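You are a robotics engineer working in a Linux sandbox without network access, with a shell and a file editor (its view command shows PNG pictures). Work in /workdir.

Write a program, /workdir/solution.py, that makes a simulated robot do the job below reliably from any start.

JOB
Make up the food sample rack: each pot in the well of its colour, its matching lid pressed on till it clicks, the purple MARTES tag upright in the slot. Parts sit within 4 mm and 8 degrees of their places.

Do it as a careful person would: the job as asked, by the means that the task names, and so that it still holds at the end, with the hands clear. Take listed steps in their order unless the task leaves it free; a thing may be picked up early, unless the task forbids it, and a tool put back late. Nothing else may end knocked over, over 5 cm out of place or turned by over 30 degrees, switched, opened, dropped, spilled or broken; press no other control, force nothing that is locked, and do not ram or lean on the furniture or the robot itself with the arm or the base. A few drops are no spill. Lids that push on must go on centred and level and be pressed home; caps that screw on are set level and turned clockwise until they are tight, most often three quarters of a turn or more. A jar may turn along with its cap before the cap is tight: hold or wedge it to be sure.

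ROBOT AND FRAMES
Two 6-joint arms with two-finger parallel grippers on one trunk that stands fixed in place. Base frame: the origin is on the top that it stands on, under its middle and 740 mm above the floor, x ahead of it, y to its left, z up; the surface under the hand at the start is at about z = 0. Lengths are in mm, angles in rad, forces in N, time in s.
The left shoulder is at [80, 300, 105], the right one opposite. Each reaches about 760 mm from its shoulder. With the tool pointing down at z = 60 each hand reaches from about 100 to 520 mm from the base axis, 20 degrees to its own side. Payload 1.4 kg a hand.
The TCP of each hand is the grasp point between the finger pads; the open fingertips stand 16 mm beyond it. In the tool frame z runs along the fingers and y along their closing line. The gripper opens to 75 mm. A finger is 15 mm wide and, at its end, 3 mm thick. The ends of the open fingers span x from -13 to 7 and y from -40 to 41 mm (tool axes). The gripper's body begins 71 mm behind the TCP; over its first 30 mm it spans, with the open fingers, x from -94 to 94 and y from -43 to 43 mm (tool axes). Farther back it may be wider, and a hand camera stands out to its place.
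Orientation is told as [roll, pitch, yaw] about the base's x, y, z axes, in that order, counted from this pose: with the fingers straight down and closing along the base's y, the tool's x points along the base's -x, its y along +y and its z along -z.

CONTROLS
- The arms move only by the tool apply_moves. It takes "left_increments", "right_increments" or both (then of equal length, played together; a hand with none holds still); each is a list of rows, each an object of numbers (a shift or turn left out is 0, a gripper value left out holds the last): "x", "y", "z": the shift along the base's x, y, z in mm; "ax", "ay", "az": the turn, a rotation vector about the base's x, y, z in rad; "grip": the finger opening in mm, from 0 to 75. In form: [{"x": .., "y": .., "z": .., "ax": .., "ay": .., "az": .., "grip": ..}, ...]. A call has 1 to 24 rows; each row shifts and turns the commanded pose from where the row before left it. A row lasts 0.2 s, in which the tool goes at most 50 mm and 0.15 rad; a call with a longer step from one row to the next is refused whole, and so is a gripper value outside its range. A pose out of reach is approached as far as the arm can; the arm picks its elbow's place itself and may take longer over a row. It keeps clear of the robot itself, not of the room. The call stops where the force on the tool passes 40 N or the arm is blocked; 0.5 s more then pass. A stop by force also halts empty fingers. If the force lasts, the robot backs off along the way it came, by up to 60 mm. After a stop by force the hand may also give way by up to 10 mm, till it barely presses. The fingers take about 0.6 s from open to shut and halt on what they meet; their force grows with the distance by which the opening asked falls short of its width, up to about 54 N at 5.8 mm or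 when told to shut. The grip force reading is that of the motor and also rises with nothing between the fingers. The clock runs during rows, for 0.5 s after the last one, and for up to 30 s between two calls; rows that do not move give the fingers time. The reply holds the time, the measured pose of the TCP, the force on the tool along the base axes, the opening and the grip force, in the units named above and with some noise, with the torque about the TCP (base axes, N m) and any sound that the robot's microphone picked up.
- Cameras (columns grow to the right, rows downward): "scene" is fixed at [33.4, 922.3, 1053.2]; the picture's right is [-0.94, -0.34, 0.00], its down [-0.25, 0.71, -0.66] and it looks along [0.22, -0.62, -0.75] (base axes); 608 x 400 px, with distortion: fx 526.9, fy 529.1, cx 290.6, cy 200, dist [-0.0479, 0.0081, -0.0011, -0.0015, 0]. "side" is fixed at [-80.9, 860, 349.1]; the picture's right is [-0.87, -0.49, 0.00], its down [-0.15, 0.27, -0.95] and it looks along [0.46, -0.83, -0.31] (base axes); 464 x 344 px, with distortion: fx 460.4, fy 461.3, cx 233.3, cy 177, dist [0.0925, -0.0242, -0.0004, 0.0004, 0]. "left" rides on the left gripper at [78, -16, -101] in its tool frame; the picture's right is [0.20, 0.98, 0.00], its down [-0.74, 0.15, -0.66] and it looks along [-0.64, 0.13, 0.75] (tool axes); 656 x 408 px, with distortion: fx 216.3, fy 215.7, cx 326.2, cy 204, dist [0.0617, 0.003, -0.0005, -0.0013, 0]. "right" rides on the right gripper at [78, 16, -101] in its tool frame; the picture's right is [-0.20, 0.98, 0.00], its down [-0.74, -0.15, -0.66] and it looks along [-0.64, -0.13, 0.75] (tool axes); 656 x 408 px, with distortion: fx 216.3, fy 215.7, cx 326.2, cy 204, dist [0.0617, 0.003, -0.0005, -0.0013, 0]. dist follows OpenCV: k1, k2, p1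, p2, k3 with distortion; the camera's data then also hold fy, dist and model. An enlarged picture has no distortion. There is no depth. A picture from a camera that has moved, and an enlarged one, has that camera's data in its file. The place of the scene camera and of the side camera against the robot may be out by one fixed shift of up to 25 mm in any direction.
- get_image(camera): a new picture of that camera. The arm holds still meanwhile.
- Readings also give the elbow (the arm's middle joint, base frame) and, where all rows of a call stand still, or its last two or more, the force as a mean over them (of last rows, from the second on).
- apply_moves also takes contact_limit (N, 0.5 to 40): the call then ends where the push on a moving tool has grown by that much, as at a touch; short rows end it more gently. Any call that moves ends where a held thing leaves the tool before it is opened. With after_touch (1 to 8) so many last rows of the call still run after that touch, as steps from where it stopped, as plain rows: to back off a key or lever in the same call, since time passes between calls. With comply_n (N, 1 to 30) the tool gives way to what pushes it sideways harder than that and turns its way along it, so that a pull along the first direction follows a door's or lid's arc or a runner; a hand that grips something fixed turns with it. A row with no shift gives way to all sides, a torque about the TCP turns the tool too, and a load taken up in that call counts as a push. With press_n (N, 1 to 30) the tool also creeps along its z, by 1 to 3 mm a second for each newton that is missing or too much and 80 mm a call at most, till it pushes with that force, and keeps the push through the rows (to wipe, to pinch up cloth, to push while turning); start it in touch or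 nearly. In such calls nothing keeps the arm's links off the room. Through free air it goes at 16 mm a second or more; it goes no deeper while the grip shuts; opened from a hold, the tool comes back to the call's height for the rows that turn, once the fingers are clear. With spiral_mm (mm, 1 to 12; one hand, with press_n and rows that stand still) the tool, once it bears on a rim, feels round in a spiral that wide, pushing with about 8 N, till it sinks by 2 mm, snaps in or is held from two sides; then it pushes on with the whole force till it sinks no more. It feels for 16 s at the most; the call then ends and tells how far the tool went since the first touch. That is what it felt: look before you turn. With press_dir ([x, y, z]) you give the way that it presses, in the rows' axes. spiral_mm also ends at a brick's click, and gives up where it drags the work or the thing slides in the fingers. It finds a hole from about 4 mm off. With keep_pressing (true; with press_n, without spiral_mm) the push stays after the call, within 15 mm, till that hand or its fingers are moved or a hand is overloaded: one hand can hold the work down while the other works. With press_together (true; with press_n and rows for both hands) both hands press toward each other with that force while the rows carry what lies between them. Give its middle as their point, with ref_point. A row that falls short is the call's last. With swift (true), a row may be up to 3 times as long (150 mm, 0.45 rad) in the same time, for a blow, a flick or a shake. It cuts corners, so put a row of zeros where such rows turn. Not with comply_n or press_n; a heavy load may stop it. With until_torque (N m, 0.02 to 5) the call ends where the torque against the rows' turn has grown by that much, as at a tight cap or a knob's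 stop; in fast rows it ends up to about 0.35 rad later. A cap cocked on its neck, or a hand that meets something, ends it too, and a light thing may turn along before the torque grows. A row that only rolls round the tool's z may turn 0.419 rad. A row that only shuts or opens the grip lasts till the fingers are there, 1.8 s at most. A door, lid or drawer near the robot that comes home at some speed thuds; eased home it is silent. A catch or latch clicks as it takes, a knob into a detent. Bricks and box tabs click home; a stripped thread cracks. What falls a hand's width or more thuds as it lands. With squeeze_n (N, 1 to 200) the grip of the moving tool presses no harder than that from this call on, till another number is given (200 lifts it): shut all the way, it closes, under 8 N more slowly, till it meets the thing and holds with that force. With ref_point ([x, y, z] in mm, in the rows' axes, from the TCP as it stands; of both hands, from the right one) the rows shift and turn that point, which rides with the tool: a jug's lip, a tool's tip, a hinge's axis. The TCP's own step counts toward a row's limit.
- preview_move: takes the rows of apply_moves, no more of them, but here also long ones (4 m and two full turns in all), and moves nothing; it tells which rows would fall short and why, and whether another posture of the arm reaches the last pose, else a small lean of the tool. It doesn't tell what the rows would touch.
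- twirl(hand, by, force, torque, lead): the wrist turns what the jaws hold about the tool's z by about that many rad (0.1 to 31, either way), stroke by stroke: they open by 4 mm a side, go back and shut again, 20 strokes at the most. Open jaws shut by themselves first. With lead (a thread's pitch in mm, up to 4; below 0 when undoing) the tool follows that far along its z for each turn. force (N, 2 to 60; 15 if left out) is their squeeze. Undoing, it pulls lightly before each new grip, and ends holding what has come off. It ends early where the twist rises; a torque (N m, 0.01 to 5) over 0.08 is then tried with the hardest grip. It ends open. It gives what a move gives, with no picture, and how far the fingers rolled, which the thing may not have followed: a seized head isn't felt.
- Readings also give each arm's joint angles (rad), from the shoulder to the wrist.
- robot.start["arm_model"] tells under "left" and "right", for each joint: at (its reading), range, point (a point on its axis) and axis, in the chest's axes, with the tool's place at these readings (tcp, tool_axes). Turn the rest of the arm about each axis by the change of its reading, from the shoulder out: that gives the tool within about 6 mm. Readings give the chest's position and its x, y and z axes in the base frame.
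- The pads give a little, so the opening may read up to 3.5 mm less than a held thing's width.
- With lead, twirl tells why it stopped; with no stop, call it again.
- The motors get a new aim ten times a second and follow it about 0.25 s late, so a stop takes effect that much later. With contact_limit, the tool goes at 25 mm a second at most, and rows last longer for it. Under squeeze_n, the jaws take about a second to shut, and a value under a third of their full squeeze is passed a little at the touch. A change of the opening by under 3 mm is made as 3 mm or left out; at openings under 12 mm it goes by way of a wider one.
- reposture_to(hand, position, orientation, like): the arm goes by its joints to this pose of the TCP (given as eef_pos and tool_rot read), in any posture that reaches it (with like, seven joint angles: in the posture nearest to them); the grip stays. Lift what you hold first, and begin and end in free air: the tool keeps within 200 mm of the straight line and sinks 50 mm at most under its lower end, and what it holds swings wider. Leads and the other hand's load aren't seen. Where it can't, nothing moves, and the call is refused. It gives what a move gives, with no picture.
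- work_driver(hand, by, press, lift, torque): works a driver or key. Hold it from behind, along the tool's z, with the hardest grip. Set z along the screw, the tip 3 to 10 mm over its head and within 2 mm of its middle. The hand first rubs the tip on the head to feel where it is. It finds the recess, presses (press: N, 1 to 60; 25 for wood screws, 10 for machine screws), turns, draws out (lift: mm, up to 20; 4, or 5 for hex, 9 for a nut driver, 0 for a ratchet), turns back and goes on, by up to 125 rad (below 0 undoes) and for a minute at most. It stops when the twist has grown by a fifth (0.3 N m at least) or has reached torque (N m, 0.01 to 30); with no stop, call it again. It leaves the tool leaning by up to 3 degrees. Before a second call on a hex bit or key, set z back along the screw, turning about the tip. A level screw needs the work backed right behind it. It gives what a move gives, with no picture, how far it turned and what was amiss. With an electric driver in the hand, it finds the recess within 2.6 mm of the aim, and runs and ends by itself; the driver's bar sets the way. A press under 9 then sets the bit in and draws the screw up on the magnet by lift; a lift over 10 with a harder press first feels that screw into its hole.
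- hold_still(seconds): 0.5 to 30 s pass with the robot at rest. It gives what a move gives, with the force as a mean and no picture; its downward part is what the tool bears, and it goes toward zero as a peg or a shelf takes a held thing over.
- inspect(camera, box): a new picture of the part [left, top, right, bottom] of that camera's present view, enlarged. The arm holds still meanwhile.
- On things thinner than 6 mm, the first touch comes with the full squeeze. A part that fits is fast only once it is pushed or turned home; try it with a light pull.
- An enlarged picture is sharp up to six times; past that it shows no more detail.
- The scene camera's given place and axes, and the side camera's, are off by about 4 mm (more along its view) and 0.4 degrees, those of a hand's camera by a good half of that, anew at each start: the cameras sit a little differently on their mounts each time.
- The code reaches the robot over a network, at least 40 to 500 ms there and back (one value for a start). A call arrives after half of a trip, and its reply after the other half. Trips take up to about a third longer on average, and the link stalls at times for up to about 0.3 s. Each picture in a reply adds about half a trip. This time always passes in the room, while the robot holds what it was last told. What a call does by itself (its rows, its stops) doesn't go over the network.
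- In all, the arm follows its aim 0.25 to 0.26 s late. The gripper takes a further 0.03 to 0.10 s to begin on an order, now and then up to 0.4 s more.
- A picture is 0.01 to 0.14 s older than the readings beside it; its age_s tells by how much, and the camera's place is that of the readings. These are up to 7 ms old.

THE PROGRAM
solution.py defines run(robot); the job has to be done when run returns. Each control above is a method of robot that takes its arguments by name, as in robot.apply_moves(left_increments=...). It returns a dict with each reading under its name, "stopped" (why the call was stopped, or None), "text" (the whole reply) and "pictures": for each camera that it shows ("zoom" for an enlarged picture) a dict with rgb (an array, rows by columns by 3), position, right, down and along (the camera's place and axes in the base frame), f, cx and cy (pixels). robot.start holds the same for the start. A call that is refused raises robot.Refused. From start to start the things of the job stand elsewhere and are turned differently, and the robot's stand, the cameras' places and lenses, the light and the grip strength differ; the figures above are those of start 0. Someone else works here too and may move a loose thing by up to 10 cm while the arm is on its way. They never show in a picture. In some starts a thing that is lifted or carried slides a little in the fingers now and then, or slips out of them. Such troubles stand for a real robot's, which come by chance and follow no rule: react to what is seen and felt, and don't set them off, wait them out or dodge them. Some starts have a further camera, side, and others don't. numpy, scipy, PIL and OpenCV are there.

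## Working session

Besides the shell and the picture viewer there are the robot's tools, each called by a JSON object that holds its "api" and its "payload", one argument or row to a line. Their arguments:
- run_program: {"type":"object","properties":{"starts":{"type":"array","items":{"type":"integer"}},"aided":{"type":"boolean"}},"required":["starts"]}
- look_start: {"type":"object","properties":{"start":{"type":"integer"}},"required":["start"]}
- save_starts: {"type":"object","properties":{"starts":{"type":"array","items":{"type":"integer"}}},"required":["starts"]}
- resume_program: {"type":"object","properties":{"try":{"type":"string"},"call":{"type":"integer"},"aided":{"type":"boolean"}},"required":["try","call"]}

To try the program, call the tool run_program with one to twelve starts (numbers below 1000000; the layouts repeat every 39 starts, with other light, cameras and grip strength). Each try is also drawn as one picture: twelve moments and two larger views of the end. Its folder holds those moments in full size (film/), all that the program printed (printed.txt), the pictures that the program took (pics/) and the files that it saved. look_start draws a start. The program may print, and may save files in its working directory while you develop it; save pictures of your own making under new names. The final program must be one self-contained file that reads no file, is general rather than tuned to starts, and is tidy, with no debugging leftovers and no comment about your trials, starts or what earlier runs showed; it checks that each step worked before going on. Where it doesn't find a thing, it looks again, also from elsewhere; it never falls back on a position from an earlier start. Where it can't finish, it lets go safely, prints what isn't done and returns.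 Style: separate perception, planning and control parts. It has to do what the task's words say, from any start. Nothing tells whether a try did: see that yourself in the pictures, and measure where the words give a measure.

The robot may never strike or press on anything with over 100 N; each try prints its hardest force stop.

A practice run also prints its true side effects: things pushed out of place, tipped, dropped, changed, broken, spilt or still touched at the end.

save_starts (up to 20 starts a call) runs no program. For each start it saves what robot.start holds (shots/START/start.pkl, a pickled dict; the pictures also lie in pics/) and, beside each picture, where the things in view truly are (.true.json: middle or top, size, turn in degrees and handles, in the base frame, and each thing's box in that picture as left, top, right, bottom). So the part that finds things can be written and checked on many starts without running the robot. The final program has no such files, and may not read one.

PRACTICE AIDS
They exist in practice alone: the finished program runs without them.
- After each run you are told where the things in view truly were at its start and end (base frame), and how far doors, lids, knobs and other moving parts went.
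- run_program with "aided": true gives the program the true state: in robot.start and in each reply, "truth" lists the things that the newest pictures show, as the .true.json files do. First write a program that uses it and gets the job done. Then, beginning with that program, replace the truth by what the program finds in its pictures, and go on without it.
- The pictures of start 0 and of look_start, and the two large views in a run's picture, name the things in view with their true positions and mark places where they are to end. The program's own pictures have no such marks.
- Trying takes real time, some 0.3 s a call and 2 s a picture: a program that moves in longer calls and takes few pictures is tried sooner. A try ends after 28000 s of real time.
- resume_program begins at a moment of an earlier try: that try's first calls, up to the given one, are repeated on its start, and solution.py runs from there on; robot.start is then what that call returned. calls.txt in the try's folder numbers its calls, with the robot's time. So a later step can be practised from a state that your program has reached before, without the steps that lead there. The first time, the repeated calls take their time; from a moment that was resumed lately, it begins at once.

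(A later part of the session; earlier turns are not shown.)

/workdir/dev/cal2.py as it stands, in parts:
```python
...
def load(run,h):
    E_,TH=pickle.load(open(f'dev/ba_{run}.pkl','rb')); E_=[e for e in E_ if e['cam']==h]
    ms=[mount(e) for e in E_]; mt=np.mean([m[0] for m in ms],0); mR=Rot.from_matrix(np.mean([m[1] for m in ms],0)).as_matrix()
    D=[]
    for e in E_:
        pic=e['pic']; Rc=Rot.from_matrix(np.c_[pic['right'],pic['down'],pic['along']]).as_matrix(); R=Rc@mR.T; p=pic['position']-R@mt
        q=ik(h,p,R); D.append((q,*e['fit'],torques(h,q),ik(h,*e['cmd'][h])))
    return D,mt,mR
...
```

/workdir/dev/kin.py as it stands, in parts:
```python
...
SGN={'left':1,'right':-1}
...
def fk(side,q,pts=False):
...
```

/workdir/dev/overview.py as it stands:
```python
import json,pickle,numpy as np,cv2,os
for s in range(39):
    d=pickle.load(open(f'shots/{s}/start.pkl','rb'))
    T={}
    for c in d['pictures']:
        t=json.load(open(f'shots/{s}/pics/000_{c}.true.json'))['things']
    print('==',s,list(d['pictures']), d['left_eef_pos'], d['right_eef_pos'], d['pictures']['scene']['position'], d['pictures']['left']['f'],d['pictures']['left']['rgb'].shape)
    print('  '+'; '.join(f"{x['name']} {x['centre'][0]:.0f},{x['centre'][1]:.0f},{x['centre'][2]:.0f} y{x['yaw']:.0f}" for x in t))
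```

```bash
cd /workdir; python3 dev/overview.py; cat solution.py; cat shots/0/pics/*scene*.true.json | head -c 2500
```

```text
== 0 ['scene', 'right', 'left', 'side'] [397.2, 296.7, 115.9] [396.6, -297.1, 123.5] [  33.4  922.3 1053.2] 216.3 (408, 656, 3)
  sample rack 294,60,22 y16; lentil sample 220,469,29 y-5; fish sample 301,245,29 y-63; meat sample 405,291,29 y163; spinach sample 495,335,29 y-18; custard sample 181,258,29 y94; tuesday tag 519,-50,32 y-84; sample lid 303,-136,7 y17; sample lid 447,-151,7 y150; sample lid 358,-226,7 y96; sample lid 517,-276,7 y-42; sample lid 188,-195,7 y145; monday tag 502,119,32 y-84; thursday tag 511,35,32 y-84; tag holder 511,35,12 y-84; pot box 730,-480,65 y-98
== 1 ['scene', 'right', 'left', 'side'] [396.9, 297.0, 124.6] [398.2, -297.3, 125.3] [-604.7 -747.9 1295.7] 216.3 (408, 656, 3)
  sample rack 356,51,22 y-94; lentil sample 432,389,29 y178; fish sample 283,381,29 y171; meat sample 234,251,29 y-14; spinach sample 195,26,29 y-161; custard sample 596,316,29 y14; tuesday tag 492,25,32 y-88; sample lid 201,-164,7 y145; sample lid 392,-187,7 y-54; sample lid 528,-253,7 y123; sample lid 261,-303,7 y24; monday tag 486,195,32 y-88; thursday tag 489,110,32 y-88; tag holder 489,110,12 y-88; leaflet 667,40,133 y-98; pot box 730,-480,65 y-98
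== 2 ['scene', 'right', 'left', 'side'] [398.7, 296.8, 116.2] [395.9, -297.7, 123.1] [ -804.4 -1311.3  1379.2] 216.3 (408, 656, 3)
  sample rack 348,95,22 y-90; lentil sample 348,321,29 y105; fish sample 346,461,29 y-141; meat sample 223,334,29 y157; spinach sample 470,342,29 y121; custard sample 485,232,29 y-176; tuesday tag 502,-141,32 y-87; sample lid 192,117,7 y-176; sample lid 335,-313,7 y21; sample lid 564,-244,7 y14; sample lid 397,-212,7 y110; sample lid 193,-102,7 y26; thursday tag 498,-56,32 y-87; tag holder 498,-56,12 y-87; monday tag 494,29,32 y-87; leaflet 701,149,133 y-94
== 3 ['scene', 'right', 'left', 'side'] [393.7, 297.2, 113.2] [397.8, -297.1, 119.8] [-187.4  766.  1107. ] 216.3 (408, 656, 3)
  sample rack 355,50,22 y-91; lentil sample 285,339,29 y-173; fish sample 197,101,29 y-107; meat sample 202,226,29 y7; spinach sample 469,418,29 y-49; custard sample 428,322,29 y56; tuesday tag 493,-38,32 y-89; sample lid 204,-104,7 y173; sample lid 258,-255,7 y-16; sample lid 352,-397,7 y-179; sample lid 482,-136,7 y-160; sample lid 333,-151,7 y9; monday tag 490,132,32 y-89; thursday tag 492,47,32 y-89; tag holder 492,47,12 y-89; leaflet 720,115,133 y-90
== 4 ['scene', 'right', 'left', 'side'] [397.2, 296.9, 111.5] [397.6, -296.7, 121.1] [-286.7  729.1 1047.6] 216.3 (408, 656, 3)
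  sample rack 292,12,22 y175; lentil sample 466,433,29 y-73; fish sample 245,311,29 y-17; meat sample 416,256,29 y-82; spinach sample 437,343,29 y-102; custard sample 229,221,29 y115; tuesday tag 500,-38,32 y-102; sample lid 254,-191,7 y42; sample lid 488,-142,7 y4; sample lid 450,-372,7 y66; sample lid 546,-262,7 y-102; sample lid 290,-314,7 y58; monday tag 534,129,32 y-102; thursday tag 517,45,32 y-102; tag holder 517,45,12 y-102; pot box 730,-480,65 y-98
== 5 ['scene', 'right', 'left', 'side'] [396.1, 297.3, 114.0] [398.1, -296.8, 120.8] [-462.4  799.3 1393. ] 216.3 (408, 656, 3)
  sample rack 232,-30,22 y5; lentil sample 311,248,29 y-76; fish sample 387,325,29 y-173; meat sample 222,289,29 y114; spinach sample 180,182,29 y-65; custard sample 285,111,29 y74; tuesday tag 440,-49,32 y-94; sample lid 278,-236,7 y-21; sample lid 467,-377,7 y-88; sample lid 246,-372,7 y155; sample lid 447,-188,7 y164; sample lid 347,-420,7 y-77; monday tag 450,121,32 y-94; thursday tag 445,36,32 y-94; tag holder 445,36,12 y-94; leaflet 650,-130,133 y-95
== 6 ['scene', 'right', 'left', 'side'] [397.1, 296.6, 113.2] [397.8, -296.8, 120.0] [-436.4  799.9 1402.2] 216.3 (408, 656, 3)
  sample rack 199,-6,22 y61; lentil sample 343,234,29 y-179; fish sample 244,305,29 y3; meat sample 385,-131,29 y-126; spinach sample 390,36,29 y-30; custard sample 494,104,29 y-101; tuesday tag 498,-222,32 y-105; sample lid 231,-274,7 y67; sample lid 470,-405,7 y167; sample lid 209,-426,7 y72; sample lid 480,-321,7 y164; sample lid 360,-331,7 y-34; thursday tag 520,-140,32 y-105; tag holder 520,-140,12 y-105; monday tag 543,-58,32 y-105; steel pan 730,480,33 y-87
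== 7 ['scene', 'right', 'left', 'side'] [398.7, 296.9, 111.8] [398.4, -297.3, 119.4] [ 649.8 -536.5  835.3] 216.3 (408, 656, 3)
  sample rack 281,-55,22 y147; lentil sample 454,294,29 y104; fish sample 258,178,29 y57; meat sample 402,203,29 y44; spinach sample 600,209,29 y23; custard sample 504,158,29 y-68; tuesday tag 517,-126,32 y-90; sample lid 166,-279,7 y159; sample lid 263,-291,7 y-84; sample lid 472,-251,7 y54; sample lid 411,-357,7 y165; sample lid 298,-402,7 y-61; monday tag 518,44,32 y-90; thursday tag 518,-41,32 y-90; tag holder 518,-41,12 y-90; leaflet 683,-126,133 y-83
== 8 ['scene', 'right', 'left', 'side'] [396.9, 296.6, 114.0] [397.5, -296.8, 121.2] [-271.1 -963.4 1328.8] 216.3 (408, 656, 3)
  sample rack 277,-34,22 y-179; lentil sample 239,445,29 y-78; fish sample 249,329,29 y74; meat sample 464,300,29 y30; spinach sample 410,502,29 y-176; custard sample 267,114,29 y145; tuesday tag 501,-3,32 y-81; sample lid 356,151,7 y125; sample lid 508,-268,7 y147; sample lid 347,-313,7 y-135; sample lid 465,-123,7 y-34; sample lid 303,-192,7 y123; monday tag 474,165,32 y-81; thursday tag 487,81,32 y-81; tag holder 487,81,12 y-81; leaflet 657,50,133 y-87
== 9 ['scene', 'right', 'left', 'side'] [398.2, 297.9, 118.0] [397.5, -296.8, 121.3] [ -36.9  821.8 1173.8] 216.3 (408, 656, 3)
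  sample rack 298,-27,22 y-103; lentil sample 506,493,29 y19; fish sample 300,476,29 y-129; meat sample 357,178,29 y92; spinach sample 161,182,29 y-101; custard sample 430,341,29 y-134; tuesday tag 442,-50,32 y-91; sample lid 145,-225,7 y-11; sample lid 322,-408,7 y-153; sample lid 304,-292,7 y92; sample lid 526,-133,7 y-88; sample lid 466,-236,7 y128; monday tag 444,120,32 y-91; thursday tag 443,35,32 y-91; tag holder 443,35,12 y-91; pot box 730,-480,65 y-98
== 10 ['scene', 'right', 'left', 'side'] [397.6, 296.7, 114.1] [397.4, -297.1, 120.8] [ 370.9 1597.9  971.9] 216.3 (408, 656, 3)
  sample rack 269,93,22 y-14; lentil sample 411,550,29 y-31; fish sample 273,416,29 y8; meat sample 566,473,29 y136; spinach sample 233,289,29 y-172; custard sample 317,319,29 y-162; tuesday tag 522,101,32 y-83; sample lid 466,-84,7 y91; sample lid 436,-172,7 y52; sample lid 254,-125,7 y-58; sample lid 553,-80,7 y89; sample lid 217,-244,7 y-93; monday tag 500,269,32 y-83; thursday tag 511,185,32 y-83; tag holder 511,185,12 y-83; leaflet 716,166,133 y-87
== 11 ['scene', 'right', 'left', 'side'] [397.2, 297.6, 115.6] [398.6, -297.5, 119.6] [-184.3  579.  1181.4] 216.3 (408, 656, 3)
  sample rack 364,59,22 y-91; lentil sample 247,416,29 y-85; fish sample 256,293,29 y115; meat sample 502,445,29 y62; spinach sample 218,144,29 y99; custard sample 468,341,29 y-164; tuesday tag 499,-15,32 y-89; sample lid 352,-132,7 y109; sample lid 494,-184,7 y136; sample lid 422,-303,7 y42; sample lid 195,-189,7 y-73; sample lid 150,-67,7 y-39; monday tag 497,155,32 y-89; thursday tag 498,70,32 y-89; tag holder 498,70,12 y-89; leaflet 678,168,133 y-80
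== 12 ['scene', 'right', 'left', 'side'] [396.8, 297.2, 113.8] [398.2, -297.3, 120.5] [-496.6 -700.   948.9] 216.3 (408, 656, 3)
  sample rack 352,0,22 y-91; lentil sample 373,353,29 y156; fish sample 200,-47,29 y102; meat sample 171,192,29 y-4; spinach sample 550,306,29 y-168; custard sample 516,126,29 y157; tuesday tag 534,-157,32 y-88; sample lid 411,-339,7 y-38; sample lid 249,-395,7 y102; sample lid 155,-201,7 y60; sample lid 567,-263,7 y-52; sample lid 462,-182,7 y-4; thursday tag 531,-72,32 y-88; tag holder 531,-72,12 y-88; monday tag 528,13,32 y-88; leaflet 703,71,133 y-93
== 13 ['scene', 'right', 'left', 'side'] [396.9, 296.7, 113.3] [398.0, -297.0, 120.2] [-395.3  788.1  868.3] 216.3 (408, 656, 3)
  sample rack 324,62,22 y-9; lentil sample 558,350,29 y-169; fish sample 160,250,29 y50; meat sample 394,364,29 y8; spinach sample 154,367,29 y102; custard sample 547,206,29 y-67; tuesday tag 501,-70,32 y-89; sample lid 216,-197,7 y159; sample lid 233,-103,7 y92; sample lid 260,-344,7 y-45; sample lid 497,-228,7 y-67; sample lid 334,-134,7 y157; monday tag 497,100,32 y-89; thursday tag 499,15,32 y-89; tag holder 499,15,12 y-89; pot box 730,-480,65 y-98
== 14 ['scene', 'right', 'left', 'side'] [397.2, 296.9, 113.4] [398.2, -297.1, 120.1] [ 14.2 630.7 911.7] 216.3 (408, 656, 3)
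  sample rack 261,30,22 y97; lentil sample 388,246,29 y-17; fish sample 177,218,29 y157; meat sample 188,448,29 y-15; spinach sample 283,247,29 y-104; custard sample 278,424,29 y5; tuesday tag 474,-82,32 y-86; sample lid 125,-161,7 y53; sample lid 226,-217,7 y-111; sample lid 407,-406,7 y-32; sample lid 466,-244,7 y139; sample lid 313,-233,7 y163; monday tag 463,88,32 y-86; thursday tag 468,3,32 y-86; tag holder 468,3,12 y-86; pot box 680,-530,65 y-98
== 15 ['scene', 'right', 'left', 'side'] [396.3, 296.8, 113.7] [398.1, -297.6, 120.3] [ 451.  -689.5  920.8] 216.3 (408, 656, 3)
  sample rack 312,-171,22 y-129; lentil sample 414,167,29 y145; fish sample 454,252,29 y-141; meat sample 328,110,29 y-157; spinach sample 197,142,29 y177; custard sample 440,63,29 y-28; tuesday tag 514,-212,32 y-107; sample lid 361,-436,7 y171; sample lid 562,-369,7 y-178; sample lid 182,-456,7 y-36; sample lid 619,-477,7 y-89; sample lid 459,-484,7 y-143; thursday tag 539,-131,32 y-107; tag holder 539,-131,12 y-107; monday tag 564,-49,32 y-107; leaflet 714,-142,133 y-91
== 16 ['scene', 'right', 'left', 'side'] [397.9, 296.6, 105.5] [398.6, -297.4, 125.5] [-309.2 -760.5  618.2] 216.3 (408, 656, 3)
  sample rack 216,-114,22 y-94; lentil sample 471,90,29 y3; fish sample 213,240,29 y-151; meat sample 519,-362,29 y118; spinach sample 310,164,29 y16; custard sample 508,174,29 y43; tuesday tag 500,-235,32 y-90; sample lid 204,-590,7 y-30; sample lid 397,-397,7 y119; sample lid 136,-450,7 y5; sample lid 370,-205,7 y43; sample lid 274,-436,7 y-69; thursday tag 500,-150,32 y-90; tag holder 500,-150,12 y-90; monday tag 500,-65,32 y-90; steel pan 730,380,33 y-87
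== 17 ['scene', 'right', 'left', 'side'] [398.4, 297.2, 112.7] [399.0, -297.0, 119.4] [-350.6  847.4 1323. ] 216.3 (408, 656, 3)
  sample rack 327,-55,22 y-174; lentil sample 308,272,29 y-108; fish sample 166,145,29 y83; meat sample 394,191,29 y91; spinach sample 325,111,29 y-11; custard sample 484,200,29 y132; tuesday tag 500,-135,32 y-90; sample lid 197,-354,7 y149; sample lid 384,-257,7 y-85; sample lid 475,-327,7 y75; sample lid 318,-341,7 y79; sample lid 488,-237,7 y-168; thursday tag 500,-50,32 y-90; tag holder 500,-50,12 y-90; monday tag 500,35,32 y-90; leaflet 715,-107,133 y-92
== 18 ['scene', 'right', 'left', 'side'] [397.0, 297.1, 113.4] [397.6, -297.3, 120.9] [-397.4  926.8  795.3] 216.3 (408, 656, 3)
  sample rack 208,35,22 y-169; lentil sample 513,423,29 y173; fish sample 156,441,29 y140; meat sample 413,99,29 y54; spinach sample 504,345,29 y28; custard sample 274,266,29 y65; tuesday tag 516,29,32 y-102; sample lid 425,-36,7 y39; sample lid 498,-142,7 y151; sample lid 259,-322,7 y86; sample lid 399,-329,7 y-118; sample lid 259,-163,7 y-80; monday tag 552,195,32 y-102; thursday tag 534,112,32 y-102; tag holder 534,112,12 y-102; pot box 730,-480,65 y-98
== 19 ['scene', 'right', 'left', 'side'] [397.2, 296.7, 114.5] [397.4, -296.9, 121.3] [  226.5 -1230.7  1520.6] 216.3 (408, 656, 3)
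  sample rack 281,-148,22 y-6; lentil sample 314,187,29 y68; fish sample 383,27,29 y17; meat sample 462,130,29 y-63; spinach sample 80,-68,29 y-169; custard sample 320,-332,29 y120; tuesday tag 515,-359,32 y-88; sample lid 124,-473,7 y-57; sample lid 169,-616,7 y-47; sample lid 198,-376,7 y170; sample lid 481,-562,7 y60; sample lid 294,-476,7 y65; thursday tag 513,-274,32 y-88; tag holder 513,-274,12 y-88; monday tag 510,-189,32 y-88; leaflet 675,-205,133 y-84
== 20 ['scene', 'right', 'left', 'side'] [399.0, 297.3, 118.3] [398.4, -296.7, 120.6] [-372.9  728.4  822.5] 216.3 (408, 656, 3)
  sample rack 229,-57,22 y-13; lentil sample 343,157,29 y-93; fish sample 562,11,29 y153; meat sample 360,281,29 y-150; spinach sample 487,167,29 y-138; custard sample 263,148,29 y7; tuesday tag 523,-268,32 y-80; sample lid 393,-243,7 y62; sample lid 249,-495,7 y107; sample lid 269,-258,7 y-176; sample lid 343,-408,7 y145; sample lid 468,-498,7 y-114; thursday tag 508,-185,32 y-80; tag holder 508,-185,12 y-80; monday tag 493,-101,32 y-80; leaflet 722,-163,133 y-91
== 21 ['scene', 'right', 'left', 'side'] [396.3, 296.8, 113.5] [398.3, -297.0, 120.3] [-182.6 -525.6  661.9] 216.3 (408, 656, 3)
  sample rack 207,59,22 y114; lentil sample 183,267,29 y180; fish sample 406,220,29 y-129; meat sample 375,359,29 y-140; spinach sample 286,332,29 y83; custard sample 509,328,29 y-156; tuesday tag 491,36,32 y-96; sample lid 384,-86,7 y105; sample lid 333,-215,7 y-14; sample lid 417,-246,7 y-88; sample lid 109,-141,7 y-67; sample lid 396,105,7 y27; monday tag 509,205,32 y-96; thursday tag 500,121,32 y-96; tag holder 500,121,12 y-96; leaflet 715,182,133 y-91
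== 22 ['scene', 'right', 'left', 'side'] [396.2, 297.2, 114.0] [398.1, -297.0, 121.1] [  32.6 -622.4 1223.8] 216.3 (408, 656, 3)
  sample rack 299,26,22 y-1; lentil sample 328,309,29 y-83; fish sample 426,422,29 y112; meat sample 209,237,29 y162; spinach sample 381,172,29 y-163; custard sample 334,496,29 y-34; tuesday tag 470,68,32 y-97; sample lid 221,-149,7 y163; sample lid 292,-258,7 y-50; sample lid 463,-116,7 y-88; sample lid 449,-218,7 y-161; sample lid 440,-333,7 y-162; monday tag 490,236,32 y-97; thursday tag 480,152,32 y-97; tag holder 480,152,12 y-97; leaflet 659,88,133 y-85
== 23 ['scene', 'right', 'left', 'side'] [397.1, 296.8, 111.9] [398.6, -297.4, 119.1] [-155.4 -418.9  853.4] 216.3 (408, 656, 3)
  sample rack 306,37,22 y6; lentil sample 321,222,29 y-16; fish sample 215,182,29 y-177; meat sample 501,175,29 y-56; spinach sample 355,363,29 y-168; custard sample 455,284,29 y-93; tuesday tag 502,-186,32 y-90; sample lid 321,-285,7 y100; sample lid 572,-341,7 y80; sample lid 219,-146,7 y54; sample lid 325,-173,7 y-14; sample lid 287,-427,7 y59; thursday tag 502,-101,32 y-90; tag holder 502,-101,12 y-90; monday tag 502,-16,32 y-90; leaflet 673,14,133 y-98
== 24 ['scene', 'right', 'left', 'side'] [397.0, 296.8, 120.1] [398.2, -297.2, 124.5] [ -413.3 -1240.   1091.7] 216.3 (408, 656, 3)
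  sample rack 175,-80,22 y103; lentil sample 401,176,29 y84; fish sample 590,57,29 y63; meat sample 426,291,29 y130; spinach sample 227,237,29 y111; custard sample 503,33,29 y-119; tuesday tag 492,-292,32 y-92; sample lid 367,-99,7 y38; sample lid 233,-370,7 y-133; sample lid 401,-250,7 y-150; sample lid 427,-436,7 y-98; sample lid 349,-347,7 y-72; thursday tag 494,-207,32 y-92; tag holder 494,-207,12 y-92; monday tag 496,-122,32 y-92; leaflet 681,-223,133 y-92
== 25 ['scene', 'right', 'left', 'side'] [397.1, 297.1, 113.7] [397.9, -297.2, 120.4] [  14.8 1127.9  803.4] 216.3 (408, 656, 3)
  sample rack 320,48,22 y-167; lentil sample 578,367,29 y-74; fish sample 198,267,29 y101; meat sample 450,208,29 y92; spinach sample 361,240,29 y72; custard sample 550,275,29 y-164; tuesday tag 534,-35,32 y-86; sample lid 121,-70,7 y-132; sample lid 347,-201,7 y38; sample lid 194,-220,7 y37; sample lid 504,-257,7 y20; sample lid 525,-136,7 y37; monday tag 523,134,32 y-86; thursday tag 528,49,32 y-86; tag holder 528,49,12 y-86; leaflet 700,-58,133 y-95
== 26 ['scene', 'right', 'left', 'side'] [397.3, 296.7, 113.5] [398.1, -297.5, 120.4] [-350.7 -772.   850.5] 216.3 (408, 656, 3)
  sample rack 256,29,22 y90; lentil sample 412,96,29 y-149; fish sample 258,267,29 y82; meat sample 398,248,29 y105; spinach sample 386,359,29 y66; custard sample 495,220,29 y162; tuesday tag 522,-42,32 y-93; sample lid 288,-212,7 y24; sample lid 415,-194,7 y100; sample lid 396,-354,7 y-149; sample lid 505,-157,7 y36; sample lid 416,3,7 y8; monday tag 530,128,32 y-93; thursday tag 526,43,32 y-93; tag holder 526,43,12 y-93; leaflet 699,124,133 y-97
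== 27 ['scene', 'right', 'left', 'side'] [398.3, 297.7, 116.0] [397.4, -297.0, 121.8] [-433.7 -700.8 1531.1] 216.3 (408, 656, 3)
  sample rack 238,162,22 y-89; lentil sample 462,275,29 y146; fish sample 213,370,29 y-6; meat sample 24,446,29 y-144; spinach sample 258,500,29 y92; custard sample 439,440,29 y-7; tuesday tag 365,200,32 y-89; sample lid 241,-37,7 y-111; sample lid 101,-32,7 y99; sample lid 249,-174,7 y-170; sample lid 456,8,7 y48; sample lid 141,-205,7 y50; thursday tag 364,285,32 y-89; tag holder 364,285,12 y-89; monday tag 363,370,32 y-89; pot box 630,-380,65 y-98
== 28 ['scene', 'right', 'left', 'side'] [398.4, 296.6, 116.3] [396.6, -297.4, 123.0] [-351.4  597.4 1171.5] 216.3 (408, 656, 3)
  sample rack 288,150,22 y88; lentil sample 237,509,29 y-25; fish sample 73,442,29 y156; meat sample 214,402,29 y-85; spinach sample 435,356,29 y-141; custard sample 331,485,29 y-74; tuesday tag 431,34,32 y-86; sample lid 428,-78,7 y149; sample lid 134,-8,7 y-107; sample lid 148,-115,7 y-164; sample lid 331,-197,7 y80; sample lid 320,-109,7 y-103; monday tag 420,203,32 y-86; thursday tag 426,119,32 y-86; tag holder 426,119,12 y-86; leaflet 620,152,133 y-83
== 29 ['scene', 'right', 'left', 'side'] [396.5, 296.9, 105.2] [398.3, -296.8, 123.4] [ -696.7 -1050.4  1070.9] 216.3 (408, 656, 3)
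  sample rack 308,-34,22 y-4; lentil sample 260,119,29 y-60; fish sample 298,331,29 y102; meat sample 361,108,29 y45; spinach sample 172,175,29 y-136; custard sample 451,153,29 y64; tuesday tag 505,-134,32 y-85; sample lid 332,-359,7 y-109; sample lid 468,-258,7 y33; sample lid 363,-205,7 y-76; sample lid 233,-477,7 y113; sample lid 250,-225,7 y-26; thursday tag 497,-50,32 y-85; monday tag 489,35,32 y-85; tag holder 497,-50,12 y-85; leaflet 655,-39,133 y-94
== 30 ['scene', 'right', 'left', 'side'] [397.6, 296.8, 114.1] [397.5, -296.9, 121.0] [ -64.  -650.8  688.8] 216.3 (408, 656, 3)
  sample rack 357,-94,22 y81; lentil sample 181,117,29 y10; fish sample 270,162,29 y91; meat sample 194,232,29 y19; spinach sample 460,171,29 y30; custard sample 427,300,29 y140; tuesday tag 505,-113,32 y-91; sample lid 212,-297,7 y-96; sample lid 328,-329,7 y-142; sample lid 448,-357,7 y83; sample lid 589,-302,7 y105; sample lid 129,-104,7 y4; monday tag 509,57,32 y-91; thursday tag 507,-28,32 y-91; tag holder 507,-28,12 y-91; steel pan 730,480,33 y-87
== 31 ['scene', 'right', 'left', 'side'] [396.8, 296.8, 117.8] [398.2, -297.2, 125.1] [583.1 417.2 866.9] 216.3 (408, 656, 3)
  sample rack 301,-172,22 y42; lentil sample 80,95,29 y39; fish sample 264,71,29 y174; meat sample 453,125,29 y166; spinach sample 365,152,29 y-66; custard sample 546,148,29 y146; tuesday tag 501,-214,32 y-106; sample lid 100,-446,7 y-4; sample lid 499,-561,7 y-7; sample lid 534,-326,7 y-42; sample lid 618,-454,7 y-124; sample lid 386,-386,7 y8; thursday tag 525,-133,32 y-106; tag holder 525,-133,12 y-106; monday tag 549,-51,32 y-106; steel pan 730,380,33 y-87
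== 32 ['scene', 'right', 'left', 'side'] [396.5, 297.3, 114.1] [397.6, -297.1, 121.1] [-265.3  991.3 1419.8] 216.3 (408, 656, 3)
  sample rack 338,43,22 y-88; lentil sample 498,314,29 y-100; fish sample 157,108,29 y-119; meat sample 337,226,29 y106; spinach sample 311,474,29 y88; custard sample 416,293,29 y92; tuesday tag 522,11,32 y-95; sample lid 308,-195,7 y-144; sample lid 219,-285,7 y-13; sample lid 433,-271,7 y-179; sample lid 531,-112,7 y78; sample lid 451,-133,7 y88; monday tag 535,180,32 y-95; thursday tag 528,96,32 y-95; tag holder 528,96,12 y-95; leaflet 703,69,133 y-91
== 33 ['scene', 'right', 'left', 'side'] [399.5, 297.3, 110.2] [398.3, -296.7, 119.9] [ -16.   593.8 1154.1] 216.3 (408, 656, 3)
  sample rack 224,-93,22 y173; lentil sample 296,247,29 y138; fish sample 572,50,29 y-130; meat sample 405,-121,29 y10; spinach sample 347,127,29 y81; custard sample 392,49,29 y-176; tuesday tag 540,-241,32 y-93; sample lid 342,-257,7 y-4; sample lid 147,-380,7 y-147; sample lid 477,-339,7 y-54; sample lid 449,-460,7 y46; sample lid 239,-383,7 y-116; thursday tag 544,-156,32 y-93; tag holder 544,-156,12 y-93; monday tag 549,-71,32 y-93; leaflet 700,-270,133 y-93
== 34 ['scene', 'right', 'left', 'side'] [397.5, 297.7, 101.4] [398.2, -297.6, 125.8] [-414.6 -622.9 1048.4] 216.3 (408, 656, 3)
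  sample rack 303,104,22 y-88; lentil sample 254,351,29 y-95; fish sample 287,433,29 y102; meat sample 144,488,29 y167; spinach sample 399,378,29 y80; custard sample 358,292,29 y160; tuesday tag 434,-15,32 y-90; sample lid 112,138,7 y24; sample lid 248,-127,7 y-141; sample lid 340,-263,7 y94; sample lid 506,-275,7 y-169; sample lid 339,-137,7 y-21; monday tag 433,155,32 y-90; thursday tag 434,70,32 y-90; tag holder 434,70,12 y-90; leaflet 610,108,133 y-94
== 35 ['scene', 'right', 'left', 'side'] [397.0, 297.1, 107.9] [398.4, -297.0, 118.3] [-166.   819.1 1460. ] 216.3 (408, 656, 3)
  sample rack 242,0,22 y89; lentil sample 425,296,29 y11; fish sample 331,201,29 y-90; meat sample 408,176,29 y90; spinach sample 221,290,29 y162; custard sample 514,182,29 y-168; tuesday tag 491,-178,32 y-104; sample lid 205,-208,7 y-85; sample lid 381,-7,7 y86; sample lid 306,-283,7 y148; sample lid 481,-385,7 y8; sample lid 405,-130,7 y173; thursday tag 512,-95,32 y-104; tag holder 512,-95,12 y-104; monday tag 533,-13,32 y-104; steel pan 730,480,33 y-87
== 36 ['scene', 'right', 'left', 'side'] [398.7, 296.6, 115.0] [397.3, -296.9, 121.2] [   7.1  789.9 1131.3] 216.3 (408, 656, 3)
  sample rack 269,2,22 y-12; lentil sample 532,384,29 y-34; fish sample 270,188,29 y87; meat sample 370,240,29 y-108; spinach sample 222,295,29 y22; custard sample 376,371,29 y-137; tuesday tag 483,-22,32 y-102; sample lid 250,-162,7 y-129; sample lid 445,-210,7 y107; sample lid 284,-330,7 y-42; sample lid 556,-166,7 y168; sample lid 433,-301,7 y70; monday tag 517,144,32 y-102; thursday tag 500,61,32 y-102; tag holder 500,61,12 y-102; leaflet 717,74,133 y-91
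== 37 ['scene', 'right', 'left', 'side'] [395.9, 297.0, 115.1] [397.8, -297.7, 119.3] [-174.3  987.7 1365.6] 216.3 (408, 656, 3)
  sample rack 307,-34,22 y-169; lentil sample 85,111,29 y-129; fish sample 210,132,29 y-103; meat sample 442,232,29 y-172; spinach sample 231,301,29 y75; custard sample 439,324,29 y14; tuesday tag 484,-97,32 y-94; sample lid 250,-213,7 y-20; sample lid 184,-386,7 y-75; sample lid 310,-417,7 y71; sample lid 575,-402,7 y145; sample lid 399,-304,7 y-151; monday tag 495,73,32 y-94; thursday tag 489,-12,32 y-94; tag holder 489,-12,12 y-94; leaflet 653,-70,133 y-92
== 38 ['scene', 'right', 'left', 'side'] [399.4, 296.7, 118.2] [398.1, -297.0, 120.1] [512.1 911.5 689.5] 216.3 (408, 656, 3)
  sample rack 326,204,22 y1; lentil sample 342,419,29 y-54; fish sample 410,598,29 y93; meat sample 476,476,29 y175; spinach sample 234,396,29 y180; custard sample 189,596,29 y-41; tuesday tag 508,106,32 y-94; sample lid 233,-131,7 y-179; sample lid 308,31,7 y-140; sample lid 81,118,7 y-95; sample lid 448,-8,7 y-68; sample lid 498,-122,7 y-112; monday tag 521,276,32 y-94; thursday tag 515,191,32 y-94; tag holder 515,191,12 y-94; leaflet 690,235,133 y-82
import sys; sys.path.insert(0,'/workdir/dev')
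from ex import *
def run(robot):
    sys.stdout=open('log.txt','w')
    x=X(robot); rng=np.random.default_rng(0); out=[]
    for h in SGN: x.goj(h,[330,300*SGN[h],110],toolR(0,0))
    def row(a,b): return dict(zip(['x','y','z','ax','ay','az'],map(float,np.r_[b[0]-a[0],logR(b[1]@a[1].T)])))
    while len(out)<1400:
        kw={};Q={}
        for h in SGN:
            while True:
                az=rng.uniform(-1.3,1.3); r=rng.uniform(90,200); z=rng.choice([17,45,80,120]); dy=rng.uniform(-1.9,1.9); tilt=rng.uniform(-.5,.35)
                if len(out)>1000: r=rng.uniform(170,380); az=-SGN[h]*rng.uniform(1.2,1.75); tilt=rng.uniform(-.1,.5)
                if len(out)>1000 and h==list(SGN)[len(out)%2]: break
                u=np.array([np.cos(az),np.sin(az),0]); p=np.array([60,300*SGN[h],z])+r*u; R=toolR(az+dy,tilt); q=ik(h,p,R)
                if margin(q)>0.02: break
            if len(out)>1000 and h==list(SGN)[len(out)%2]: continue
            mid=(np.array([60,300*SGN[h],min(z,60)])+260*(np.array([np.cos(az*.6),np.sin(az*.6),0]) if r>200 else u),R if r<=200 else toolR(az*.6+dy,tilt))
            kw[h+'_increments']=[row(x.cmd[h],mid),row(mid,(p,R))]; Q[h]=(q,az,r,z,dy,tilt)
        o=robot.preview_move(**kw)
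        for h in Q: out.append((h,Q[h],o.get(h+' hand would fall short','')))
    pickle.dump(out,open('prev.pkl','wb'))
{"time_s": 0.0, "things": [{"name": "sample rack", "centre": [294.0, 60.0, 22.0], "size": [250.0, 166.0, 44.0], "yaw": 16.0, "tilt": 0, "foot_top_z": [0.0, 44.0], "box": [252, 183, 353, 237]}, {"name": "lentil sample", "centre": [220.0, 469.0, 29.0], "size": [49.0, 49.0, 58.0], "yaw": -5.0, "tilt": 0, "foot_top_z": [0.0, 58.0], "box": [262, 337, 286, 371]}, {"name": "fish sample", "centre": [301.0, 245.0, 29.0], "size": [49.0, 49.0, 58.0], "yaw": -63.0, "tilt": 0, "foot_top_z": [0.0, 58.0], "box": [265, 244, 286, 274]}, {"name": "meat sample", "centre": [405.0, 291.0, 29.0], "size": [49.0, 49.0, 58.0], "yaw": 163.0, "tilt": 0, "foot_top_z": [0.0, 58.0], "box": [216, 246, 239, 277]}, {"name": "spinach sample", "centre": [495.0, 335.0, 29.0], "size": [49.0, 49.0, 58.0], "yaw": -18.0, "tilt": 0, "foot_top_z": [0.0, 58.0], "box": [172, 250, 196, 282]}, {"name": "custard sample", "centre": [181.0, 258.0, 29.0], "size": [49.0, 49.0, 58.0], "yaw": 94.0, "tilt": 0, "foot_top_z": [0.0, 58.0], "box": [312, 262, 335, 294]}, {"name": "tuesday tag", "centre": [519.0, -50.0, 32.0], "size": [55.0, 4.0, 52.0], "yaw": -84.0, "tilt": 0, "foot_top_z": [6.0, 58.0]}, {"name": "sample lid", "centre": [303.0, -136.0, 7.0], "size": [56.0, 56.0, 14.0], "yaw": 17.0, "tilt": 0, "foot_top_z": [0.0, 14.0], "box": [318, 150, 333, 166]}, {"name": "sample lid", "centre": [447.0, -151.0, 7.0], "size": [56.0, 56.0, 14.0], "yaw": 150.0, "tilt": 0, "foot_top_z": [0.0, 14.0], "box": [268, 136, 287, 150]}, {"name": "sample lid", "centre": [358.0, -226.0, 7.0], "size": [56.0, 56.0, 14.0], "yaw": 96.0, "tilt": 0, "foot_top_z": [0.0, 14.0], "box": [304, 127, 324, 143]}, {"name": "sample lid",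 "centre": [517.0, -276.0, 7.0], "size": [56.0, 56.0, 14.0], "yaw": -42.0, "tilt": 0, "foot_top_z": [0.0, 14.0], "box": [261, 105, 279, 121]}, {"name": "sample lid", "centre": [188.0, -195.0, 7.0], "size": [56.0, 56.0, 14.0], "yaw": 145.0, "tilt": 0, "foot_top_z": [0.0, 14.0], "box": [357, 146, 377, 163]}, {"name": "monday tag", "centre": [502.0, 119.0, 32.0], "size": [55.0, 4.0, 52.0], "yaw": -84.0, "tilt": 0, "foot_top_z": [6.0, 58.0], "box": [216, 184, 225, 200]}, {"name": "thursday tag", "centre": [511.0, 35.0, 32.0], "size": [55.0, 4.0, 52.0], "yaw": -84.0, "tilt": 0, "foot_top_z": [6.0, 58.0]}, {"name": "tag holder", "centre": [511.0, 35.0, 12.0], "size": [250.0, 40.0, 24.0], "yaw": -84.0, "tilt": 0, "foot_top_z": [0.0, 24.0], "box": [223, 182, 239, 203]}, {"name": "pot box", "centre": [730.0, -480.0, 6
```

View /workdir/start0/pics/000_scene.png

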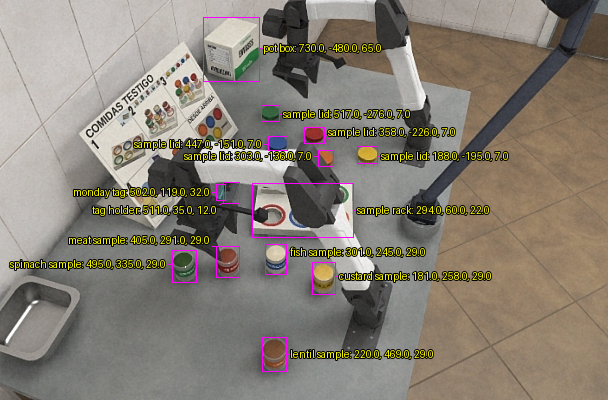

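```bash
cd /workdir; cat dev/cal4.py; cat > dev/prev0.py <<'E'
import sys; sys.path.insert(0,'/workdir/dev')
from kin import *
import pickle,re,collections
D=pickle.load(open('/workdir/runs/009_start0/prev.pkl','rb'))
print(len(D))
print(collections.Counter(re.sub(r'[\d.]+','N',str(d[2])) for d in D).most_common(12))
for d in D[:6]+D[-4:]: print(d[0],np.round(d[1][1:],2),d[2])
E
python3 dev/prev0.py
```

```text
import sys; sys.path.insert(0,'/workdir/dev')
from cal2 import *
sg=dict(off=[.03]*6,comp=[1e-9,.003,.003,.02,1e-9,1e-9],mt=[3]*3,mr=[.005]*3,bt=[10]*3,br=[.01,.01,1e-9],bl=[.003]*6,gain=[.01]*6)
for use in (['off','comp','mt','mr','bt'],['off','comp','mt','mr','bt','br','bl','gain']):
  print(use)
  for run in sys.argv[1:]:
    for h in SGN:
        D,mt,mR=load(run,h); MV=[np.sign(D[i][0]-D[i-1][0]) for i in range(len(D))]
        S=np.concatenate([sg[k] for k in use])
        def un(x):
            o={k:np.zeros(len(sg[k])) for k in sg}; i=0
            for k in use: o[k]=x[i:i+len(sg[k])]*sg[k]; i+=len(sg[k])
            return o
        def err(o,d,mv):
            q,Rf,tf,cov,tau,qc=d; b=np.array([60,300*SGN[h],0])
            p,R=fk(h,q+o['off']+o['comp']*tau+o['bl']*mv+o['gain']*(q-[.5,.2,1.5,1.2,1.57,0])); p=rv(o['br'])@(p-b)+b+o['bt']; R=rv(o['br'])@R
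            return np.r_[tf-(p+R@(mt+o['mt'])),logR(Rf@(R@rv(o['mr'])@mR).T)]
        W=[np.linalg.cholesky(np.linalg.inv(d[3]+np.diag([.3]*3+[.002]*3)**2)).T for d in D]
        def f(x): o=un(x); return np.r_[np.concatenate([w@err(o,d,m) for w,d,m in zip(W,D,MV)]),x]
        r=least_squares(f,np.zeros(len(S)),loss='soft_l1',max_nfev=15); o=un(r.x)
        Er=np.array([err(o,d,m) for d,m in zip(D,MV) if np.trace(d[3][:3,:3])<.25])
        print(run[4:],h,'rms',Er[:,:3].std(0),np.degrees(Er[:,3:].std(0)),' '.join(f"{k}{o[k] if k in('mt','bt') else np.degrees(o[k])}" for k in (use if len(use)==5 else use[5:])))
1400
[('', 960), ("row N (row N: the arm would meet the robot's body; short by N mm and N rad; no clear posture reaches the last pose from here)", 175), ("row N (row N: the arm would meet the robot's body; short by N mm and N rad; no clear posture reaches the last pose from here; it does with the tool turned by [-N, N, N] rad about the base axes)", 78), ("row N (row N: the arm would meet the robot's body; short by N mm and N rad; no clear posture reaches the last pose from here; it does with the tool turned by [-N, N, -N] rad about the base axes)", 56), ("row N (row N: the arm would meet the robot's body; short by N mm and N rad; no clear posture reaches the last pose from here; it does with the tool turned by [N, N, N] rad about the base axes)", 35), ("row N (row N: the arm would meet the robot's body; short by N mm and N rad; no clear posture reaches the last pose from here; it does with the tool turned by [N, N, -N] rad about the base axes)", 22), ("row N (row N: the arm would meet the robot's body; short by N mm and N rad; another posture of the arm reaches the last pose)", 13), ("row N (row N: the arm would meet the robot's body; short by N mm and N rad; no clear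 posture reaches the last pose from here; it does with the tool turned by [-N, -N, -N] rad about the base axes)", 12), ("row N, N (row N: the arm would meet the robot's body; short by N mm and N rad; another posture of the arm reaches the last pose)", 11), ('row N (row N: the arm would meet the other arm; short by N mm and N rad; another posture of the arm reaches the last pose)', 10), ("row N (row N: the arm would meet the robot's body; short by N mm and N rad; no clear posture reaches the last pose from here; it does with the tool turned by [-N, -N, N] rad about the base axes)", 9), ('row N, N (row N: the arm would meet the other arm; short by N mm and N rad; no clear posture reaches the last pose from here)', 3)]
left [  0.36 119.68  45.    -1.84   0.19] row 2 (row 2: the arm would meet the robot's body; short by 15.0 mm and 0.0 rad; no clear posture reaches the last pose from here; it does with the tool turned by [-0.017, 0.262, -0.052] rad about the base axes)
right [ 1.0700e+00  1.5673e+02  1.7000e+01  8.7000e-01 -4.0000e-02] 
left [  1.13 179.74  80.     1.36  -0.47] 
right [ 6.0000e-01  1.0932e+02  1.7000e+01  1.3800e+00 -4.0000e-02] row 2 (row 2: the arm would meet the robot's body; short by 22.0 mm and 0.0 rad; no clear posture reaches the last pose from here; it does with the tool turned by [-0.209, 0.489, -0.017] rad about the base axes)
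left [-5.200e-01  1.365e+02  4.500e+01 -1.430e+00  7.000e-02] 
right [  0.38 157.69  17.    -0.44   0.35] 
right [ 1.6100e+00  2.6554e+02  8.0000e+01 -4.8000e-01  1.6000e-01] row 2 (row 2: the arm would meet the robot's body; short by 21.0 mm and 0.087 rad; no clear posture reaches the last pose from here)
left [ -1.27 247.03  80.    -0.98   0.29] 
right [  1.42 274.27 120.    -1.45   0.35] row 2 (row 2: the arm would meet the robot's body; short by 22.0 mm and 0.087 rad; no clear posture reaches the last pose from here; it does with the tool turned by [-0.175, 0.192, -0.07] rad about the base axes)
left [-1.280e+00  2.638e+02  8.000e+01 -6.000e-02  2.000e-01] 
```

```bash
cd /workdir; cat dev/cal2.py | head -40; cat > dev/prev1.py <<'E'
import sys; sys.path.insert(0,'/workdir/dev')
from kin import *
import pickle,re,collections
np.set_printoptions(suppress=True,linewidth=160)
D=pickle.load(open('/workdir/runs/009_start0/prev.pkl','rb'))
def hull(h,op=75):
    s=SGN[h]; P=[]
    for sy in(-1,1):
        for hh,t in((0,2.5),(8,4),(16,5),(25,6.5),(35,10),(50,17),(70,26),(87,28),(101,28)):
            for x in np.linspace(7,max(-5-.93*hh,-94),2+int(hh/15)): P.append([x,sy*(op/2+t),16-hh,0])
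    for z in(-100,-130,-160): P.append([-44,0,z,30])
    P+= [[-110,0,-166,32],[76,-16*s,-106,22],[40,-8*s,-115,12]]
    return np.array(P)
X=[];Y=[]
for h,(q,az,r,z,dy,tilt),t in D:
    if 'other arm' in t or 'row 1' in t: continue
    p,R,(sh,el,w4,w)=fk(h,q,True); H=hull(h); P=H[:,:3]@R.T+p
    b=np.array([60,300*SGN[h]])
    dr=np.hypot(*(P[:,:2]-b).T); dbase=(np.hypot(dr,np.maximum(P[:,2]-105,0))-H[:,3])
    u=np.clip((P-sh)@(el-sh)/264**2,0,1); dup=np.linalg.norm(P-sh-u[:,None]*(el-sh),axis=1)-H[:,3]
    u=np.clip((P-el)@(w4-el)/252**2,0,1); dfo=np.linalg.norm(P-el-u[:,None]*(w4-el),axis=1)-H[:,3]
    dp=np.hypot(P[:,0],P[:,1])-H[:,3]
    X.append([dbase.min(),dup.min(),dfo.min(),dp.min(),r,dbase.argmin(),dp.argmin(),tilt,z,dy*SGN[h]]);Y.append(bool(t))
X=np.array(X);Y=np.array(Y); near=X[:,4]<=200
for nm,sel,cols in(('base',X[:,3]>120,(0,1)),('pole',(X[:,0]>90)&(X[:,1]>70),(3,))):
    for c in cols:
        print(nm,c)
        for lo in range(0,130,8):
            m=sel&(X[:,c]>=lo)&(X[:,c]<lo+8); print('  ',lo,m.sum(),Y[m].sum(),end=';')
        print()
m=(X[:,0]>70)&(X[:,3]>90)&Y; print(np.round(X[m],1)[:30])
E
python3 dev/prev1.py
```

```text
import sys,pickle; sys.path.insert(0,'/workdir/dev')
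from vis0 import *
np.set_printoptions(precision=2,suppress=True,linewidth=200)
def mount(e):
    h=e['cam']; p=np.array(e['state'][h+'_eef_pos']);R=rpy2R(e['state'][h+'_tool_rot']); pic=e['pic']
    return R.T@(pic['position']-p), R.T@np.c_[pic['right'],pic['down'],pic['along']]
def torques(h,q):
    p,R,(sh,el,w4,w)=fk(h,q,True); s=SGN[h]; ax=Rz(-s*q[0])@[0,1,0]; g=np.array([0,0,-9.81e-3])
    M=[((sh+el)/2,1.3),((el+w4)/2,1.0),((w4+w)/2,.45),(w+60*R[:,2]+3*R[:,0],.9)]
    t=[sum(np.cross(c-o,m*g)@ax for c,m in M[i:]) for i,o in enumerate((sh,el,w4))]
    a5=np.cross(R[:,2],ax); a5/=np.linalg.norm(a5)
    return np.array([0,*t,s*np.cross(M[3][0]-w,M[3][1]*g)@a5*-1,-s*np.cross(R[:,0]*3,M[3][1]*g)@R[:,2]])
def load(run,h):
    E_,TH=pickle.load(open(f'dev/ba_{run}.pkl','rb')); E_=[e for e in E_ if e['cam']==h]
    ms=[mount(e) for e in E_]; mt=np.mean([m[0] for m in ms],0); mR=Rot.from_matrix(np.mean([m[1] for m in ms],0)).as_matrix()
    D=[]
    for e in E_:
        pic=e['pic']; Rc=Rot.from_matrix(np.c_[pic['right'],pic['down'],pic['along']]).as_matrix(); R=Rc@mR.T; p=pic['position']-R@mt
        q=ik(h,p,R); D.append((q,*e['fit'],torques(h,q),ik(h,*e['cmd'][h])))
    return D,mt,mR
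if __name__=='__main__':
  for run in sys.argv[1:]:
    for h in SGN:
        D,mt,mR=load(run,h)
        if run==sys.argv[1]: print(mt,mR.T.ravel()*100)
        def err(x,d):
            q,Rf,tf,cov,tau,qc=d
            p,R=fk(h,q+x[:6]+x[6:12]*tau); Rc=R@rv(x[15:18])@mR; tc=p+R@(mt+x[12:15])
            return np.r_[tf-tc,logR(Rf@Rc.T)]
        W=[np.linalg.cholesky(np.linalg.inv(d[3]+np.diag([.5]*3+[.003]*3)**2)).T for d in D]
        f=lambda x:np.r_[np.concatenate([w@err(x,d) for w,d in zip(W,D)]),x[:6]/.05,x[6:12]/.03,x[12:15]/2,x[15:]/.005]
        r=least_squares(f,np.zeros(18),loss='soft_l1',x_scale='jac'); x=r.x
        Er=np.array([err(x,d) for d in D if np.trace(d[3][:3,:3])<.25])
        print(run,h,len(Er),'off',np.degrees(x[:6]),'comp',np.degrees(x[6:12]),'mt',x[12:15],np.degrees(x[15:]),'\n   rms',Er[:,:3].std(0),np.degrees(Er[:,3:].std(0)))
        DQ=[]
        for d in D:
            if np.trace(d[3][:3,:3])>.25: continue
            R=d[1]@(rv(x[15:18])@mR).T; p=d[2]-R@(mt+x[12:15]); DQ.append(ik(h,p,R)-(d[0]+x[:6]+x[6:12]*d[4]))
        print('   dq rms',np.degrees(np.std(DQ,0)),'tau',np.mean([d[4] for d in D],0),np.std([d[4] for d in D],0))
base 0
   0 0 0;   8 3 3;   16 12 12;   24 18 18;   32 32 32;   40 46 45;   48 39 36;   56 74 54;   64 62 11;   72 74 5;   80 76 2;   88 71 1;   96 59 0;   104 69 0;   112 57 0;   120 63 0;   128 48 0;
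base 1
   0 8 8;   8 26 26;   16 36 36;   24 48 48;   32 60 50;   40 76 36;   48 82 3;   56 89 3;   64 74 1;   72 78 2;   80 59 0;   88 77 0;   96 57 0;   104 54 0;   112 34 0;   120 19 0;   128 6 0;
pole 3
   0 75 63;   8 31 21;   16 25 14;   24 25 8;   32 27 4;   40 21 0;   48 26 0;   56 28 0;   64 16 0;   72 26 0;   80 22 2;   88 24 0;   96 11 0;   104 8 0;   112 5 0;   120 9 0;   128 4 0;
[[ 92.5  73.   50.1 396.3 134.5  19.   19.   -0.4  45.    1.1]
 [ 74.3  25.6  50.3 285.8  91.4  84.   84.   -0.1  80.    0. ]
 [ 79.9  74.6  50.2 385.8 119.2  40.   40.   -0.4  17.    1. ]
 [ 70.4  40.8  50.3 250.7 115.   84.   76.   -0.4  17.   -0.6]
 [ 73.5  55.   50.  360.8 127.7  19.   26.   -0.5  45.   -1.4]
 [ 75.3  59.   50.  148.4 146.3  33.   84.   -0.4  17.    1.8]
 [ 77.   59.2  50.2 378.9 142.2  25.   25.   -0.2  17.    1.6]
 [ 82.7  62.9  50.3 107.  152.8  36.   79.    0.1  17.   -1.8]
 [ 81.9  62.6  50.2 387.8 150.7  32.   32.    0.2  17.   -1.3]
 [ 83.8  27.5  50.3 317.   93.8  84.   84.   -0.2  80.   -0.2]
 [ 71.1  51.1  50.2 150.4 138.3  75.   83.    0.2  17.   -1.7]
 [ 70.1  37.8  50.3 235.9 127.9  84.   33.    0.3 120.   -0.1]]
```

```bash
cd /workdir; ls runs; cat > dev/v1.py <<'E'
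import sys; sys.path.insert(0,'/workdir/dev')
import pickle,cv2,numpy as np
L=pickle.load(open('runs/006_start21/log.pkl','rb'))
print(len(L)); ims=[L[i]['pic']['rgb'] for i in (3,20,40,60)]
im=np.vstack([np.hstack(ims[:2]),np.hstack(ims[2:])]); cv2.imwrite('dev/m1.png',im[:,:,::-1])
E
python3 dev/v1.py
```

```text
002_start1
004_start21
005_start21
006_start14
006_start21
006_start4
007_start0
008_start0
009_start0
73
```

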